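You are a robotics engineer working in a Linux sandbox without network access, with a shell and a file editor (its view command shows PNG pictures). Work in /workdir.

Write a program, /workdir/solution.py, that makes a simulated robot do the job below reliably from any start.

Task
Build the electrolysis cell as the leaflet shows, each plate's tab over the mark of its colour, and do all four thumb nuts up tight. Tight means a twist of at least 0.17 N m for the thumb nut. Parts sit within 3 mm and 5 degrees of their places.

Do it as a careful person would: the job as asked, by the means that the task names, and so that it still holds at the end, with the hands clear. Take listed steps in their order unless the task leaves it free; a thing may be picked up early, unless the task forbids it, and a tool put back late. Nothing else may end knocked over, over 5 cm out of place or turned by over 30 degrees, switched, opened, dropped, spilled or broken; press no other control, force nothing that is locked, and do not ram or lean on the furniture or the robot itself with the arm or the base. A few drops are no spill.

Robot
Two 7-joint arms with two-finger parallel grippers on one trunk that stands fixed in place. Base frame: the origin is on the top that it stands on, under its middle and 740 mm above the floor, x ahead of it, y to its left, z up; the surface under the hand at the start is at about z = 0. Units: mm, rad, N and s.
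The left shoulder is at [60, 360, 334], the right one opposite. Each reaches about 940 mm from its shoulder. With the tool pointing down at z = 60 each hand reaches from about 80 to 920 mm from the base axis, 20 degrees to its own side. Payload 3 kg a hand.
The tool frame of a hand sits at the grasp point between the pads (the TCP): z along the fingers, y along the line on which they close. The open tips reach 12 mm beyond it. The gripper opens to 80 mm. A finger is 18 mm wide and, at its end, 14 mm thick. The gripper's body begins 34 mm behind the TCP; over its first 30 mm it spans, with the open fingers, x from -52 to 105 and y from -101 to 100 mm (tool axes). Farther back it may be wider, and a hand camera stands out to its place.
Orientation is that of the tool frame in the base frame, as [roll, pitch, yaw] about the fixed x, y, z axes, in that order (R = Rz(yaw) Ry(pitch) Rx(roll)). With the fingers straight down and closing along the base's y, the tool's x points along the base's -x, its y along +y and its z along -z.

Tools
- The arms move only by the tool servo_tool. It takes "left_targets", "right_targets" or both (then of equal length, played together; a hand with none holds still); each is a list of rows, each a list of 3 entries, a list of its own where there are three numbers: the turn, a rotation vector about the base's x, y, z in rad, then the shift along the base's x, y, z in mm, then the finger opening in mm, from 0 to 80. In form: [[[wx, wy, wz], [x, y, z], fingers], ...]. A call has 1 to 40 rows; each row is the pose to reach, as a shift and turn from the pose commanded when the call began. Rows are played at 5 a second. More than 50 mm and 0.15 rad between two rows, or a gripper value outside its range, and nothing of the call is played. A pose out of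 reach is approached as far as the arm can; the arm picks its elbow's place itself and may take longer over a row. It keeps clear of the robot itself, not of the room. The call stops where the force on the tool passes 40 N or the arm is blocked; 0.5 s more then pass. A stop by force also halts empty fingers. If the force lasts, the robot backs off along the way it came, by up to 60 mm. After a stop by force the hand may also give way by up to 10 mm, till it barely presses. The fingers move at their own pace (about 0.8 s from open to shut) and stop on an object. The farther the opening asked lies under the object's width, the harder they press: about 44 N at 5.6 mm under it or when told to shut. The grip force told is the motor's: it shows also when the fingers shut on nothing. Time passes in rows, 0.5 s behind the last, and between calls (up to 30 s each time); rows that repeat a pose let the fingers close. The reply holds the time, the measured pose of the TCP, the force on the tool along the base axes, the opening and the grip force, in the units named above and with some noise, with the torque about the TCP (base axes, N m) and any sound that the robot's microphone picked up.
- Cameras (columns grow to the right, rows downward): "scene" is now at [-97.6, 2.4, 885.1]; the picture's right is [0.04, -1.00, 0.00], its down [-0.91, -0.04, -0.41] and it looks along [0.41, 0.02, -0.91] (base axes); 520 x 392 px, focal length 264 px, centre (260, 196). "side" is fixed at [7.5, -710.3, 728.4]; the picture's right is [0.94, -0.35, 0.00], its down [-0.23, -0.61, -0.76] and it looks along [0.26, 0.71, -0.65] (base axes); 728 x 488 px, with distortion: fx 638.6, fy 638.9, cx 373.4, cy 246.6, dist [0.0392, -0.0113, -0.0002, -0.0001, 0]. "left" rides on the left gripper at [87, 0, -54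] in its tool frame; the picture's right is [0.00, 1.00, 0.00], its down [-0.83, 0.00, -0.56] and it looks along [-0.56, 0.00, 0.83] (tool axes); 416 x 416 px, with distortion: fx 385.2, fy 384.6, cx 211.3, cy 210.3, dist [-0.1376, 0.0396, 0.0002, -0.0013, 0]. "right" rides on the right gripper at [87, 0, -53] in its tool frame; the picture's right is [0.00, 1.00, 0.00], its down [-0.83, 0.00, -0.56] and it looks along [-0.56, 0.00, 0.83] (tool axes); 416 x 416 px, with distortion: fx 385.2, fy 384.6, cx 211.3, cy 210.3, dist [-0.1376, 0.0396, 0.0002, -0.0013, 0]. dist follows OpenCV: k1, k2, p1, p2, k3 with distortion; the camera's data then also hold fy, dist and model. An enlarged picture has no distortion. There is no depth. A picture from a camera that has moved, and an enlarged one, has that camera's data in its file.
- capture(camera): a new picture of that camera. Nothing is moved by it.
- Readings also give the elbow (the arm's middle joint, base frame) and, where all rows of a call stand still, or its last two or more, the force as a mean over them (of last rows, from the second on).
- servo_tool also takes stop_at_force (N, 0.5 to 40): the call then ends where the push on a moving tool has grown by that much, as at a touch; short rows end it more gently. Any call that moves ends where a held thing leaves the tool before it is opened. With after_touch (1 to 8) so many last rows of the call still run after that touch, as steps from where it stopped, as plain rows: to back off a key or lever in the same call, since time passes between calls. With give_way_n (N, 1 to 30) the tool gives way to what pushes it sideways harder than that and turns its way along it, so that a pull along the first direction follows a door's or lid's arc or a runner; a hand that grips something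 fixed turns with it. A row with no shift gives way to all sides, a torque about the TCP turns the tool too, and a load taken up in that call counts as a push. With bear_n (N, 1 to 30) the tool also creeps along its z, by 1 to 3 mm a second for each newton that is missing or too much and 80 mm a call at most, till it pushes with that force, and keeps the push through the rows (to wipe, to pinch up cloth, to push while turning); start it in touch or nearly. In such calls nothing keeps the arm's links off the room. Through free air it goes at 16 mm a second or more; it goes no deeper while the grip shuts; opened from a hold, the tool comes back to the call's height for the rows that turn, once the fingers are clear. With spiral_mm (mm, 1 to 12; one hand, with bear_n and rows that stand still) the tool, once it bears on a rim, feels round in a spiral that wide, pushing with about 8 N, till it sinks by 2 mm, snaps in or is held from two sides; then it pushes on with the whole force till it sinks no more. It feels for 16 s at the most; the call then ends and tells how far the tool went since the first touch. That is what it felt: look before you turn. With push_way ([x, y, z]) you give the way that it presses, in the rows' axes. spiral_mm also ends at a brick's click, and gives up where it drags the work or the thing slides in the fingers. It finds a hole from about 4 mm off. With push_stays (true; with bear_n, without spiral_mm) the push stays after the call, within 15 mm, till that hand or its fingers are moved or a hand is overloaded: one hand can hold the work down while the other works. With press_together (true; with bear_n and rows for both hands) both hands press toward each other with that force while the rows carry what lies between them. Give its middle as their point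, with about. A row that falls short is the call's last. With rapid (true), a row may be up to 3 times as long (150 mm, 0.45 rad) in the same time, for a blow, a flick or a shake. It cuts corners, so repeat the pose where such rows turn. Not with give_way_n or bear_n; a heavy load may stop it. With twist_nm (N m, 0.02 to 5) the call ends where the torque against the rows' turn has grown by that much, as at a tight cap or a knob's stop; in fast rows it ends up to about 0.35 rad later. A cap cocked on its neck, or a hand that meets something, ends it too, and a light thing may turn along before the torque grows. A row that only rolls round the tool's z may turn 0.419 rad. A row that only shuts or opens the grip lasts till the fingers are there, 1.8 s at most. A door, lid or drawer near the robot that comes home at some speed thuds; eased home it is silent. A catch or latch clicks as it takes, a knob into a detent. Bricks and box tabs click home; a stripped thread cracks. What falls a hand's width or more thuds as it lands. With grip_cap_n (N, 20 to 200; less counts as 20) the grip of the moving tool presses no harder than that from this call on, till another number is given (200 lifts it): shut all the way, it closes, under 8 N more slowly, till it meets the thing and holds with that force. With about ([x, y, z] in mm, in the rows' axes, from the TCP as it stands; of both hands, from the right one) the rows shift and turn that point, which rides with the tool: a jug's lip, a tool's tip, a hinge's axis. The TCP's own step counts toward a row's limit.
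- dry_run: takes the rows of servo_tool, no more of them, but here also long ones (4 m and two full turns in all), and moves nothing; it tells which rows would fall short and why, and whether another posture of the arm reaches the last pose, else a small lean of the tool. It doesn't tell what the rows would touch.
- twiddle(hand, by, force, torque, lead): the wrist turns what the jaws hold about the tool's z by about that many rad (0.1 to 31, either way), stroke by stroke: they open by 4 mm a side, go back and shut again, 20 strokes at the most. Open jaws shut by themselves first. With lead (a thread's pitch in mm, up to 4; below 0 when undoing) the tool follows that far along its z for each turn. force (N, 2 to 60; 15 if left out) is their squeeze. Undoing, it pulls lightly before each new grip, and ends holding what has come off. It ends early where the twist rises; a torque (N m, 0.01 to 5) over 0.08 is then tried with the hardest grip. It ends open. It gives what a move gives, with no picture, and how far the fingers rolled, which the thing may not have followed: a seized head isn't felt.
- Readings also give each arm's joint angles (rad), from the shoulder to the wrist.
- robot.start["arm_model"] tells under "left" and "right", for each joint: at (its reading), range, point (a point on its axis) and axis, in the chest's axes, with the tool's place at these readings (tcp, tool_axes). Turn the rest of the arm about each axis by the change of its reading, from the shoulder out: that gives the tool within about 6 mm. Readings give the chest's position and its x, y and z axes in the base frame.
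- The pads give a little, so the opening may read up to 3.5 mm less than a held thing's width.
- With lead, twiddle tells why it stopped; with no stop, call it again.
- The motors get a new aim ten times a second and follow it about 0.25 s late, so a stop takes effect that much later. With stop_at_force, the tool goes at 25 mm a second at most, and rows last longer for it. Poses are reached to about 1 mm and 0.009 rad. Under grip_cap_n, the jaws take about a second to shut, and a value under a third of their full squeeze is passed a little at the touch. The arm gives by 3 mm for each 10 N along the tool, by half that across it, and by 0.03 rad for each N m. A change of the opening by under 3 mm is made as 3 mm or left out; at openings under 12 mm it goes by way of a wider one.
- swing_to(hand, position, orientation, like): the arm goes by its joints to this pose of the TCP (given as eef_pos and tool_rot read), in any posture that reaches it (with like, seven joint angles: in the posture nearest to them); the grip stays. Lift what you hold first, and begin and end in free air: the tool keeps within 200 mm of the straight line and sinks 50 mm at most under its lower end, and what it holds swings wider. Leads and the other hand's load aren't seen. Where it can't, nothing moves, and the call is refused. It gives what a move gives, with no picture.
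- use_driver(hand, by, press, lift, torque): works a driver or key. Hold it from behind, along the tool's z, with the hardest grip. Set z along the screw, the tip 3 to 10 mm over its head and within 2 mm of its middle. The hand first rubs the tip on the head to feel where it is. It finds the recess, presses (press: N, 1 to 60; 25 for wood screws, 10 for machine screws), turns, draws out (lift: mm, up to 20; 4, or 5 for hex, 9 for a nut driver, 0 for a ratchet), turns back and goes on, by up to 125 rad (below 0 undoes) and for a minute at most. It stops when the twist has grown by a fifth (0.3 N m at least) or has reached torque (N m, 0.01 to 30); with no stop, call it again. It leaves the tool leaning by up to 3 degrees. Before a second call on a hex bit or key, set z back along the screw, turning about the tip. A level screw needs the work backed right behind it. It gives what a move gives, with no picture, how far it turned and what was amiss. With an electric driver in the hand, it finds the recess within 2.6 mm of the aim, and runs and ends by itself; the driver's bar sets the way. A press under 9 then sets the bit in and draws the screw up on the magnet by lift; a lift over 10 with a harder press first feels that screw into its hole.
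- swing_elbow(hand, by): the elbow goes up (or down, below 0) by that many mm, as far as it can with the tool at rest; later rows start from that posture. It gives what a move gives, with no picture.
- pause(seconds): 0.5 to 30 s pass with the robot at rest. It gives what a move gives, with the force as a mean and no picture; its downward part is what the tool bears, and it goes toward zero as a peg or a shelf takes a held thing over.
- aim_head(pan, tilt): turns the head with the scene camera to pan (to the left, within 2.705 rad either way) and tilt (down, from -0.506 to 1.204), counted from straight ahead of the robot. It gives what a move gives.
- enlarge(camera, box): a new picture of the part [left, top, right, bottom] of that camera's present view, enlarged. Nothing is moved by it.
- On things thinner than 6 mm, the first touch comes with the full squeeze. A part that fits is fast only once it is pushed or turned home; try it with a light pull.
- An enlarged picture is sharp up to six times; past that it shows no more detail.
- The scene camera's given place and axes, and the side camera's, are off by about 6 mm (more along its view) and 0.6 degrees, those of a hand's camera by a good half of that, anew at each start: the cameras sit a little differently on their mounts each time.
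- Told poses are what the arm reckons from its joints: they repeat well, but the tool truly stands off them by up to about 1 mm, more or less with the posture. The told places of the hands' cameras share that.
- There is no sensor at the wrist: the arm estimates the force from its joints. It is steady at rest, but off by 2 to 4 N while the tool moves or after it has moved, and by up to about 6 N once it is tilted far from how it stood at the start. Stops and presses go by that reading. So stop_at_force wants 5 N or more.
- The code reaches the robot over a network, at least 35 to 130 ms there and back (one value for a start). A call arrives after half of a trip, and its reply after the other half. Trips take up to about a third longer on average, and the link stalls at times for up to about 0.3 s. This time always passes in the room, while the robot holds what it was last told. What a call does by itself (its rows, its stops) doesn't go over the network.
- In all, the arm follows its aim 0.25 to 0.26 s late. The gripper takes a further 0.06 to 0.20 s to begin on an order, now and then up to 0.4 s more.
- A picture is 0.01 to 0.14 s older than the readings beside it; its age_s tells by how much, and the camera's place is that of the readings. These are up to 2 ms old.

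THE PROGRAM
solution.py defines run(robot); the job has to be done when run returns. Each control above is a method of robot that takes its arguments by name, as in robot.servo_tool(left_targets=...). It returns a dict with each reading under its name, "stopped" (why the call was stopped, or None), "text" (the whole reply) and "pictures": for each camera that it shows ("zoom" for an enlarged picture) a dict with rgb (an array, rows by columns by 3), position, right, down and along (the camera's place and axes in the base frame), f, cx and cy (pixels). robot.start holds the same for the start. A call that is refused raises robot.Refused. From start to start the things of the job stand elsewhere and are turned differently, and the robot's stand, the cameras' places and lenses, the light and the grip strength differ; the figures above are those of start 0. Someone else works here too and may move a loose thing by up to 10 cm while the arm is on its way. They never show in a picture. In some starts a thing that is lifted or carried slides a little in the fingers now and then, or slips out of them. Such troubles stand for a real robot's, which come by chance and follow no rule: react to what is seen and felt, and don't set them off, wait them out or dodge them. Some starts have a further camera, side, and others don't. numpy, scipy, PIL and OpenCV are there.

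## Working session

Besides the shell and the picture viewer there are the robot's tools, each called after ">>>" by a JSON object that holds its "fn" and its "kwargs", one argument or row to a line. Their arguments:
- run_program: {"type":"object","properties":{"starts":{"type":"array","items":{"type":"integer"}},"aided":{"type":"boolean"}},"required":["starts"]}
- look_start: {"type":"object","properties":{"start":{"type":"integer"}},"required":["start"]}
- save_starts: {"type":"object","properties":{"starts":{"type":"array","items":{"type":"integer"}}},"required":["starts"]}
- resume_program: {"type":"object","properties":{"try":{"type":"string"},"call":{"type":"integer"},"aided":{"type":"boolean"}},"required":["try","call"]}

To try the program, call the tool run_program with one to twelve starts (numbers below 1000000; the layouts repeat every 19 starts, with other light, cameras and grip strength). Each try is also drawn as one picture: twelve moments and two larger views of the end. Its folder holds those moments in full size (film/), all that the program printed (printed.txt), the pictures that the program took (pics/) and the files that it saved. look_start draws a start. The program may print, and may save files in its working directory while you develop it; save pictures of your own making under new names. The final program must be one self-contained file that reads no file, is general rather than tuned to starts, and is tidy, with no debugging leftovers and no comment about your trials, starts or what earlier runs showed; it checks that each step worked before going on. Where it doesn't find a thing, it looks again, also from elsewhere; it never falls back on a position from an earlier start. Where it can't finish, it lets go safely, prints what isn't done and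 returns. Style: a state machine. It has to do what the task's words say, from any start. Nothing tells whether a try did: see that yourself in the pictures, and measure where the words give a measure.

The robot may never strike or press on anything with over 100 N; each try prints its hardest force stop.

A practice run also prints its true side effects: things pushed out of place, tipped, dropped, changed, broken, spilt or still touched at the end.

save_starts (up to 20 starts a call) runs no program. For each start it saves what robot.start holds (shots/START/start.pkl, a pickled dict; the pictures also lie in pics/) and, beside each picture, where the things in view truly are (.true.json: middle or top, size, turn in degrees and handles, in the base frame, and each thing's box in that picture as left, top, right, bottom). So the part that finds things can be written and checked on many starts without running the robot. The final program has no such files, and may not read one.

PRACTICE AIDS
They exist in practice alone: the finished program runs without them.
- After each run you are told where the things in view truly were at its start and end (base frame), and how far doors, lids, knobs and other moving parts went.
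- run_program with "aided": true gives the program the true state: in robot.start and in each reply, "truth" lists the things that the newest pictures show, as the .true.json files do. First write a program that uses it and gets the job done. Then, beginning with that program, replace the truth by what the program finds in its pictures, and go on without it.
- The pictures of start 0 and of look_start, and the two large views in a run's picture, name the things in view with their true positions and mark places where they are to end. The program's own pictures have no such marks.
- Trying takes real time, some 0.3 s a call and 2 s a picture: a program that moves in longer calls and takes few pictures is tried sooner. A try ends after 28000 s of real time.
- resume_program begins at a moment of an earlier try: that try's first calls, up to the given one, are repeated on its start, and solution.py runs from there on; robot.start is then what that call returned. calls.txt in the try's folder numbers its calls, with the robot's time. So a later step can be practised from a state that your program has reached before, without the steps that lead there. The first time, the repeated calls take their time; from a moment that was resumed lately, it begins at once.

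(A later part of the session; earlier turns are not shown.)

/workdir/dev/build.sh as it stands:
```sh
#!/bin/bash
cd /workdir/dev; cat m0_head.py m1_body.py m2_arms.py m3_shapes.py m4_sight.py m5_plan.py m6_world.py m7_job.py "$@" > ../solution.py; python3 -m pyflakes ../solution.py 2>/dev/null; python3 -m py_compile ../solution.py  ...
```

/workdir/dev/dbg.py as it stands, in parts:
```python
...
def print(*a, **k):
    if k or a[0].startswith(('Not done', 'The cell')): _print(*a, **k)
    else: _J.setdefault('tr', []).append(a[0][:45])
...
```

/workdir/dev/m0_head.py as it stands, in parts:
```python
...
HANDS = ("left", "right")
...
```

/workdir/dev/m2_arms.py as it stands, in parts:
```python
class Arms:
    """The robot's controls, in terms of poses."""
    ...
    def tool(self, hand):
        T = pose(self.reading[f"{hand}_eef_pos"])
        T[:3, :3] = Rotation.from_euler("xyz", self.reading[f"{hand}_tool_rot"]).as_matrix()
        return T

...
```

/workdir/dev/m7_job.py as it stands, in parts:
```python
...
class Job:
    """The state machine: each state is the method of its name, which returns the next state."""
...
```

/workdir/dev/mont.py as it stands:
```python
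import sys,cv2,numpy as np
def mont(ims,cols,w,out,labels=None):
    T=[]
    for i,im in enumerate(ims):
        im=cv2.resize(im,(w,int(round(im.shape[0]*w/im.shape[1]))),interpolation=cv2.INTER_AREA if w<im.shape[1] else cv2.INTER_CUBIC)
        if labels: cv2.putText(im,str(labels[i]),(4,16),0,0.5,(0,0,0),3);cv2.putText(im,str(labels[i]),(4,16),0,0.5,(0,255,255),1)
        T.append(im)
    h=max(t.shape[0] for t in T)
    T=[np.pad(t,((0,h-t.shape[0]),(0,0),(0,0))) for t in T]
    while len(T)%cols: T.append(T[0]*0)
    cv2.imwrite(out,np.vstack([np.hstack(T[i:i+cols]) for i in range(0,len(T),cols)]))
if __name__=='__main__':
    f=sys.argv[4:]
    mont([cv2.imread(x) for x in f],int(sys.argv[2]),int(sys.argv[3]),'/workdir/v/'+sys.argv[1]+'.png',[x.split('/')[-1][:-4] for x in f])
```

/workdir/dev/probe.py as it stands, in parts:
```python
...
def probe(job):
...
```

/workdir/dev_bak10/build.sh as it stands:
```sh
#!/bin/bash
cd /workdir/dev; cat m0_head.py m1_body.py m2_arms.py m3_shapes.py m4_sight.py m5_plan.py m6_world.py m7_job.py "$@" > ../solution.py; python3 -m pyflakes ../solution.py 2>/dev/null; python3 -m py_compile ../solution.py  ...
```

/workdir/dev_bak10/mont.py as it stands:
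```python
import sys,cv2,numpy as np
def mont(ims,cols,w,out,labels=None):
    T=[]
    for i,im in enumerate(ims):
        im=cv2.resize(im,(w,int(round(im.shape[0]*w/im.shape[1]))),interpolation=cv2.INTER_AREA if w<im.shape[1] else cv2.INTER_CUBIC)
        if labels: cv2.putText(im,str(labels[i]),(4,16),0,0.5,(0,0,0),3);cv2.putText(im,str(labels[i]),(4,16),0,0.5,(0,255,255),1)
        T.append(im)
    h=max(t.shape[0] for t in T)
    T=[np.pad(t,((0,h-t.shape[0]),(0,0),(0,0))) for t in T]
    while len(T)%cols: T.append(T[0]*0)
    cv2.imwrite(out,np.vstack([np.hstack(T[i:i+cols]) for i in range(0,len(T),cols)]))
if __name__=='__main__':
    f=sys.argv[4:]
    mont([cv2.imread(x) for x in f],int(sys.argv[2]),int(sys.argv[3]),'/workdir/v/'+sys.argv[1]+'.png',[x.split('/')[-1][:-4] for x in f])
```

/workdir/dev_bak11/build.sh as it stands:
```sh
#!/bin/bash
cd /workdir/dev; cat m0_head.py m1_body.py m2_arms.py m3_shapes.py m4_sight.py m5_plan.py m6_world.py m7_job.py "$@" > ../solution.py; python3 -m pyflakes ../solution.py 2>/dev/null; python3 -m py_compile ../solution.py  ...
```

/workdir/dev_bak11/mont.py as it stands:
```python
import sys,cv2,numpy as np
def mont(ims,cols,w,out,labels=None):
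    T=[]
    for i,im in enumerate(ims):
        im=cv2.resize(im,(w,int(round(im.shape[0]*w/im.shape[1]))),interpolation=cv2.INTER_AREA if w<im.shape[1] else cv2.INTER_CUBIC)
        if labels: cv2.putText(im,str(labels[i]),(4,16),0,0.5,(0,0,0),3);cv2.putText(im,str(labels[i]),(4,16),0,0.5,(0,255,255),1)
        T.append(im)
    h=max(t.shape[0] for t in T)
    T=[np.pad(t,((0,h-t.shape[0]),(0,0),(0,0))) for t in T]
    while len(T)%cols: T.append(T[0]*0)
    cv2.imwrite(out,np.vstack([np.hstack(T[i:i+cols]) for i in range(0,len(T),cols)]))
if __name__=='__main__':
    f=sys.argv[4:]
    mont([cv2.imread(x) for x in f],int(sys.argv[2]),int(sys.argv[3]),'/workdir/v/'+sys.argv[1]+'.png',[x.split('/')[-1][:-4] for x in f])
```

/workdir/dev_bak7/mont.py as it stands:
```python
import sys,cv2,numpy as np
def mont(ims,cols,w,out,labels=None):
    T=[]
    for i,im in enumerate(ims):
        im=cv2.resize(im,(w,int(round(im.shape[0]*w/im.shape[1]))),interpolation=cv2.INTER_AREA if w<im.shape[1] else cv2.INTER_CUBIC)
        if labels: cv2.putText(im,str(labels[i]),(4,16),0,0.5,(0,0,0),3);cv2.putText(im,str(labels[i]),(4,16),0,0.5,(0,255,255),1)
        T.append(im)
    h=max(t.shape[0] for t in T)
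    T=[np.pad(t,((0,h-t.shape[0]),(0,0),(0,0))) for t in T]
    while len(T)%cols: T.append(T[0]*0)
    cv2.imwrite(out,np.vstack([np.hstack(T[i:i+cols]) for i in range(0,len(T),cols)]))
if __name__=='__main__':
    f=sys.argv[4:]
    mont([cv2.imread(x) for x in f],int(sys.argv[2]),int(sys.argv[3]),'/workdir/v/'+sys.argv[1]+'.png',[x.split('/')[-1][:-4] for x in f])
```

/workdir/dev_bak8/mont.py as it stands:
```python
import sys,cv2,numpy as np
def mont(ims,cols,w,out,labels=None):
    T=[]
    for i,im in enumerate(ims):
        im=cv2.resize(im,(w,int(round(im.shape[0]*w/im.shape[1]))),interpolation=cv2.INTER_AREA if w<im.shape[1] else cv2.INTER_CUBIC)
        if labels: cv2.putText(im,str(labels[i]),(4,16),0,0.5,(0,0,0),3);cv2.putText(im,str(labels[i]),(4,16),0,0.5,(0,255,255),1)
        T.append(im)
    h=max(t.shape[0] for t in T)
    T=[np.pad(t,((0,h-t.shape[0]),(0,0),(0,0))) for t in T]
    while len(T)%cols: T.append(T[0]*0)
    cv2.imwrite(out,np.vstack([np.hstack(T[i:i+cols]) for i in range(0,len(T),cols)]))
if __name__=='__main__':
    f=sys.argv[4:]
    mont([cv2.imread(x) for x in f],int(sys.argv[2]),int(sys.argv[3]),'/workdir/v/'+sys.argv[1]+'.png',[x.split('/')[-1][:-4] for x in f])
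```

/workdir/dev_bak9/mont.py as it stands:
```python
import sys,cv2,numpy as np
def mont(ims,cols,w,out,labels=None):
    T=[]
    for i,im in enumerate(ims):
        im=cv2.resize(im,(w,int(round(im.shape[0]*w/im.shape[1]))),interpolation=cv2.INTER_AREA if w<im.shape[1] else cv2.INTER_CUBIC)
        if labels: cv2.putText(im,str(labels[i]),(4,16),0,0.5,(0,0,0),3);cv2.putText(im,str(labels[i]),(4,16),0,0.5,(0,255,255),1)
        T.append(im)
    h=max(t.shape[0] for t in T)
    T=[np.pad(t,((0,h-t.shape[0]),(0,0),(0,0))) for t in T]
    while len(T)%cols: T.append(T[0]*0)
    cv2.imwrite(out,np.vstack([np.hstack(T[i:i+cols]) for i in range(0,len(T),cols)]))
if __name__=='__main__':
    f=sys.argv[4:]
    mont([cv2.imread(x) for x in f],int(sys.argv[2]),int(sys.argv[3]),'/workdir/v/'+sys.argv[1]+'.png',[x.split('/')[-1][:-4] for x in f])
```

View /workdir/v/a.png

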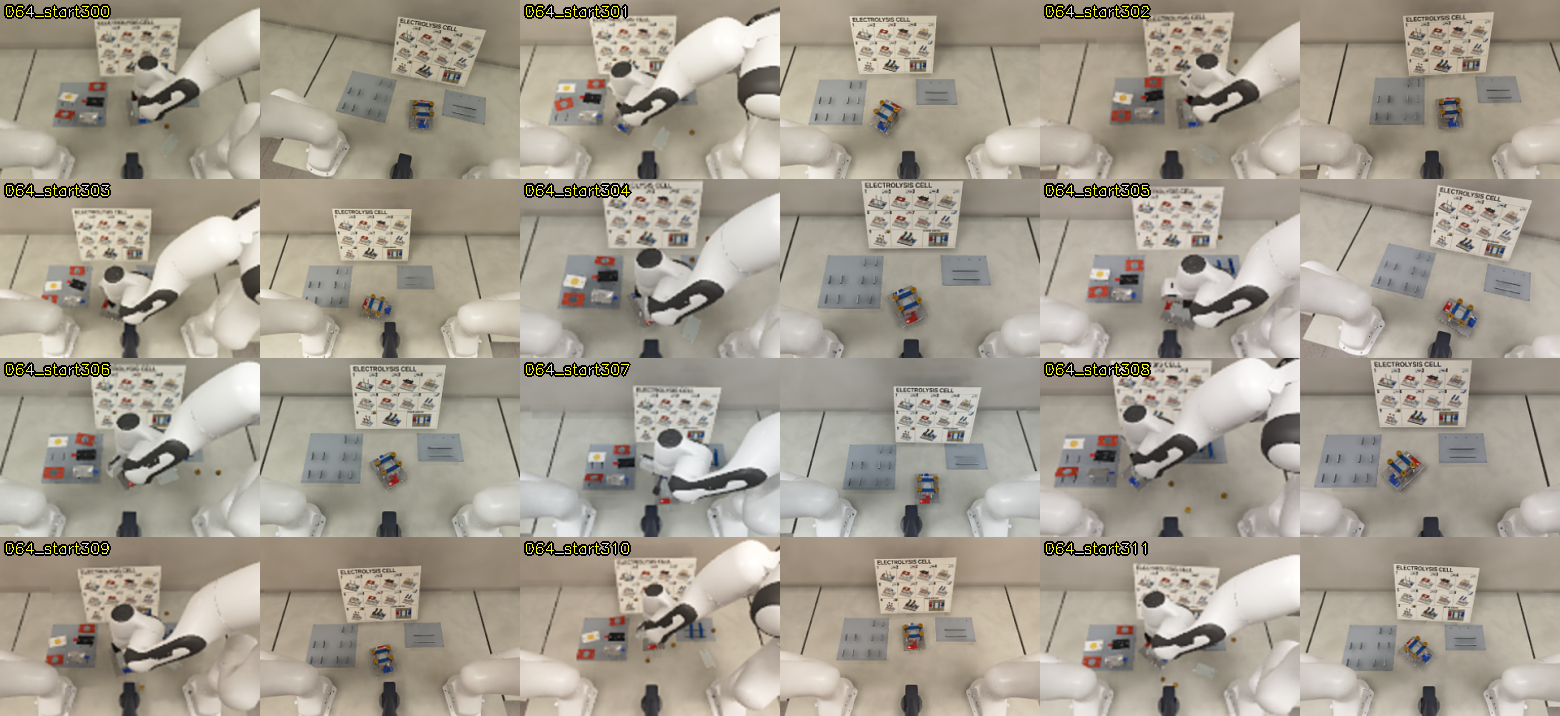

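```bash
cd /workdir/runs; sed -n '700,760p' 064_start304/calls.txt | awk '{printf "%s:%s:%s ", $1,$2,$4}'; echo; awk '{print NF}' 064_start304/calls.txt | sort | uniq -c; awk 'NF>4' 064_start304/calls.txt | head; ls 064_start304/film; cd /workdir/dev; python3 - <<'E'
import glob,cv2,os
from mont import mont
ims=[];lab=[]
for d in sorted(glob.glob('/workdir/runs/064_*')):
    f=sorted([x for x in glob.glob(d+'/pics/*.png') if 'left' in x or 'right' in x],key=lambda f:int(os.path.basename(f).split('_')[0]))
    ims.append(cv2.imread(f[-1])); lab.append(d.split('/')[-1]+' '+os.path.basename(f[-1]))
mont(ims,4,390,'/workdir/v/b.png',lab)
E
```

```text
700:1025.9:servo_tool 701:1026.7:servo_tool 702:1027.4:servo_tool 703:1028.8:servo_tool 704:1029.9:servo_tool 705:1030.9:servo_tool 706:1032.0:servo_tool 707:1033.2:servo_tool 708:1034.5:servo_tool 709:1035.5:servo_tool 710:1036.6:servo_tool 711:1037.7:pause 712:1037.7:capture 713:1039.2:servo_tool 714:1040.5:servo_tool 715:1041.7:servo_tool 716:1044.0:servo_tool 717:1045.0:servo_tool 718:1047.3:servo_tool 719:1048.2:servo_tool 720:1048.9:servo_tool 721:1049.7:servo_tool 722:1050.4:servo_tool 723:1051.5:servo_tool 724:1053.9:servo_tool 725:1054.8:servo_tool 726:1057.2:servo_tool 727:1057.9:servo_tool 728:1058.7:servo_tool 729:1059.4:servo_tool 730:1060.2:servo_tool 731:1061.5:servo_tool 732:1064.0:servo_tool 733:1064.9:servo_tool 734:1067.2:servo_tool 735:1068.0:servo_tool 736:1068.7:servo_tool 737:1069.5:servo_tool 738:1070.2:servo_tool 739:1071.6:servo_tool 740:1073.9:servo_tool 741:1074.9:servo_tool 742:1077.3:servo_tool 743:1078.7:servo_tool 744:1081.0:servo_tool 745:1081.9:servo_tool 746:1084.3:servo_tool 747:1085.0:servo_tool 748:1086.4:servo_tool 749:1088.7:servo_tool 750:1089.7:servo_tool 751:1092.0:servo_tool 752:1092.8:servo_tool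 753:1093.5:servo_tool 754:1094.3:servo_tool 755:1095.0:servo_tool 756:1096.3:servo_tool 757:1098.7:servo_tool 758:1099.6:servo_tool 759:1102.0:servo_tool 760:1102.7:servo_tool 
   1576 4
00_0s.png
01_45s.png
02_98s.png
03_182s.png
04_288s.png
05_448s.png
06_649s.png
07_801s.png
08_988s.png
09_1281s.png
10_1577s.png
11_1878s.png
```

View /workdir/v/b.png

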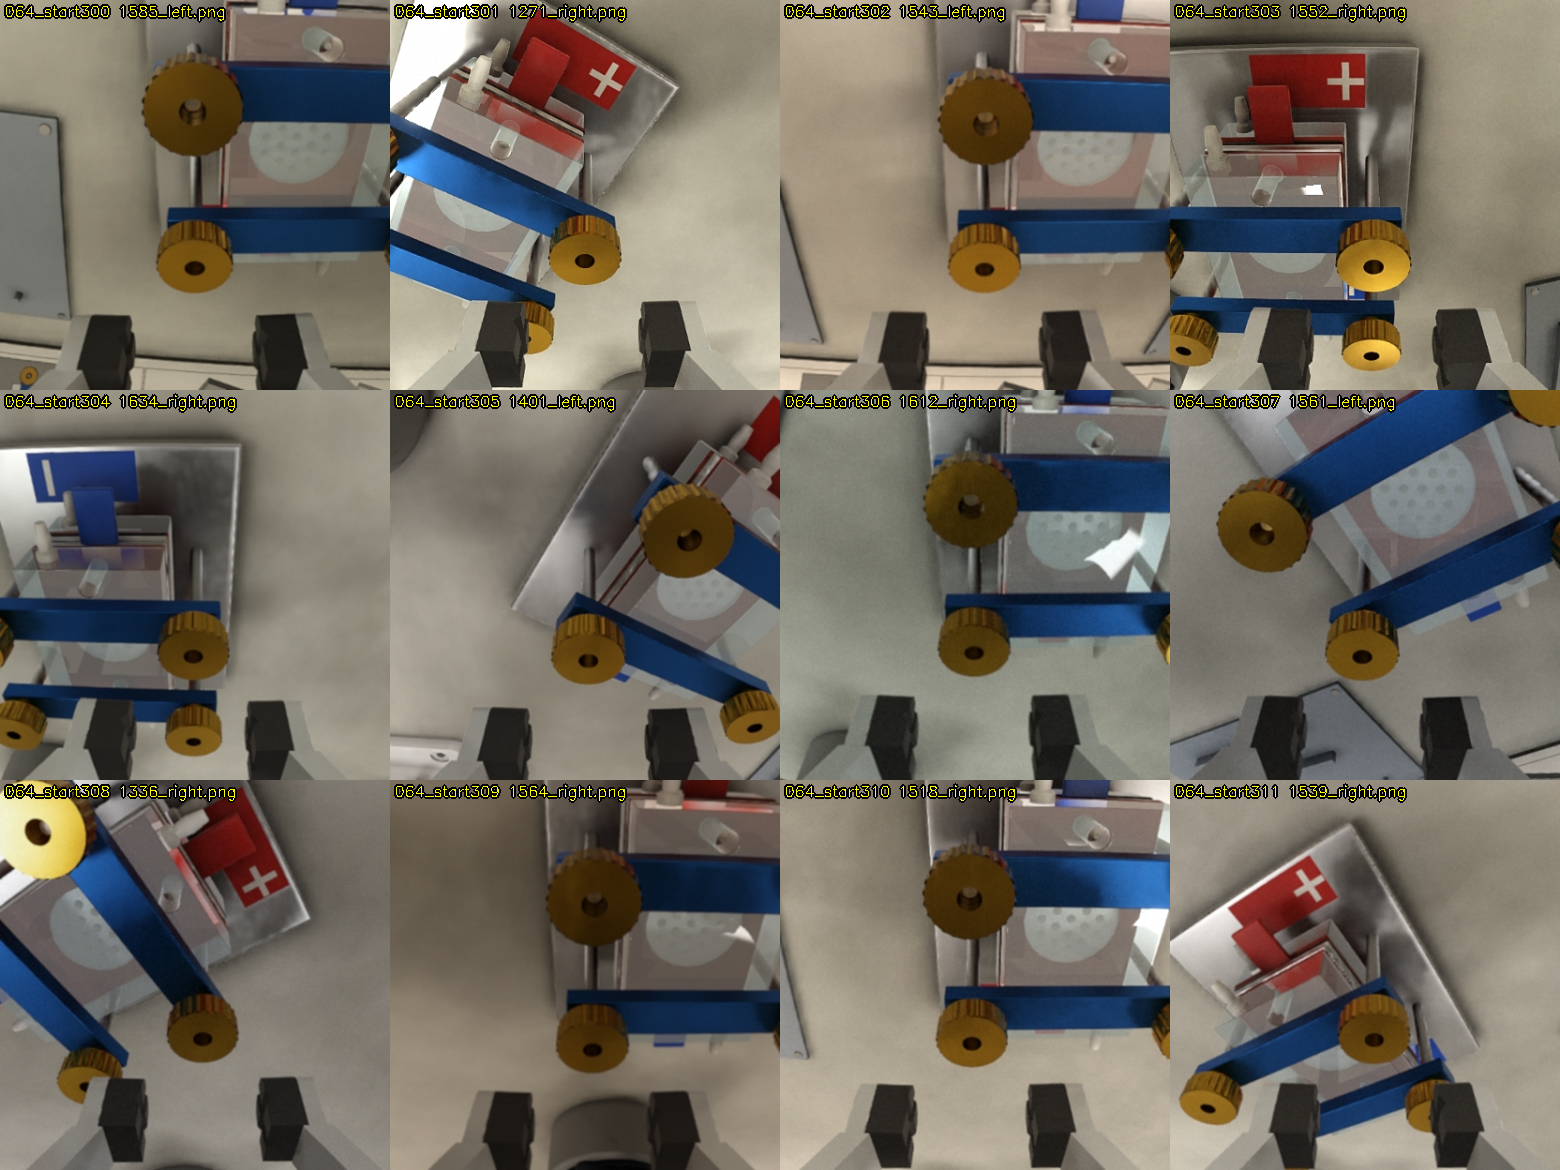

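```bash
cd /workdir; cat > dev/probe_stops.py <<'E'


import traceback
_call = Arms.call
def _called(self, control, **arguments):
    before = {h: self.tool(h)[:3, 3].round(1).tolist() for h in HANDS}
    reply = _call(self, control, **arguments)
    if "passed its limit" in (reply.get("stopped") or ""):
        h = "left" if "left_targets" in arguments or arguments.get("hand") == "left" else "right"
        print("FORCE STOP", reply["clock"], [f.name for f in traceback.extract_stack()][-7:-1], before[h], reply[h + "_eef_pos"], reply[h + "_wrist_force"],
              reply[h + "_gripper_width"], {k: v for k, v in arguments.items() if "targets" not in k}, reply["stopped"][:40])
    return reply
Arms.call = _called


def run(robot):
    job = Job(robot); job.run()
    print("job ended at", job.arms.reading["clock"])
    if len(job.nuts) == 4:
        try:
            probe(job)
        except Trouble as t:
            print("probe trouble", t)
E
dev/build.sh probe.py probe_stops.py
```

```text
2589 ../solution.py
```

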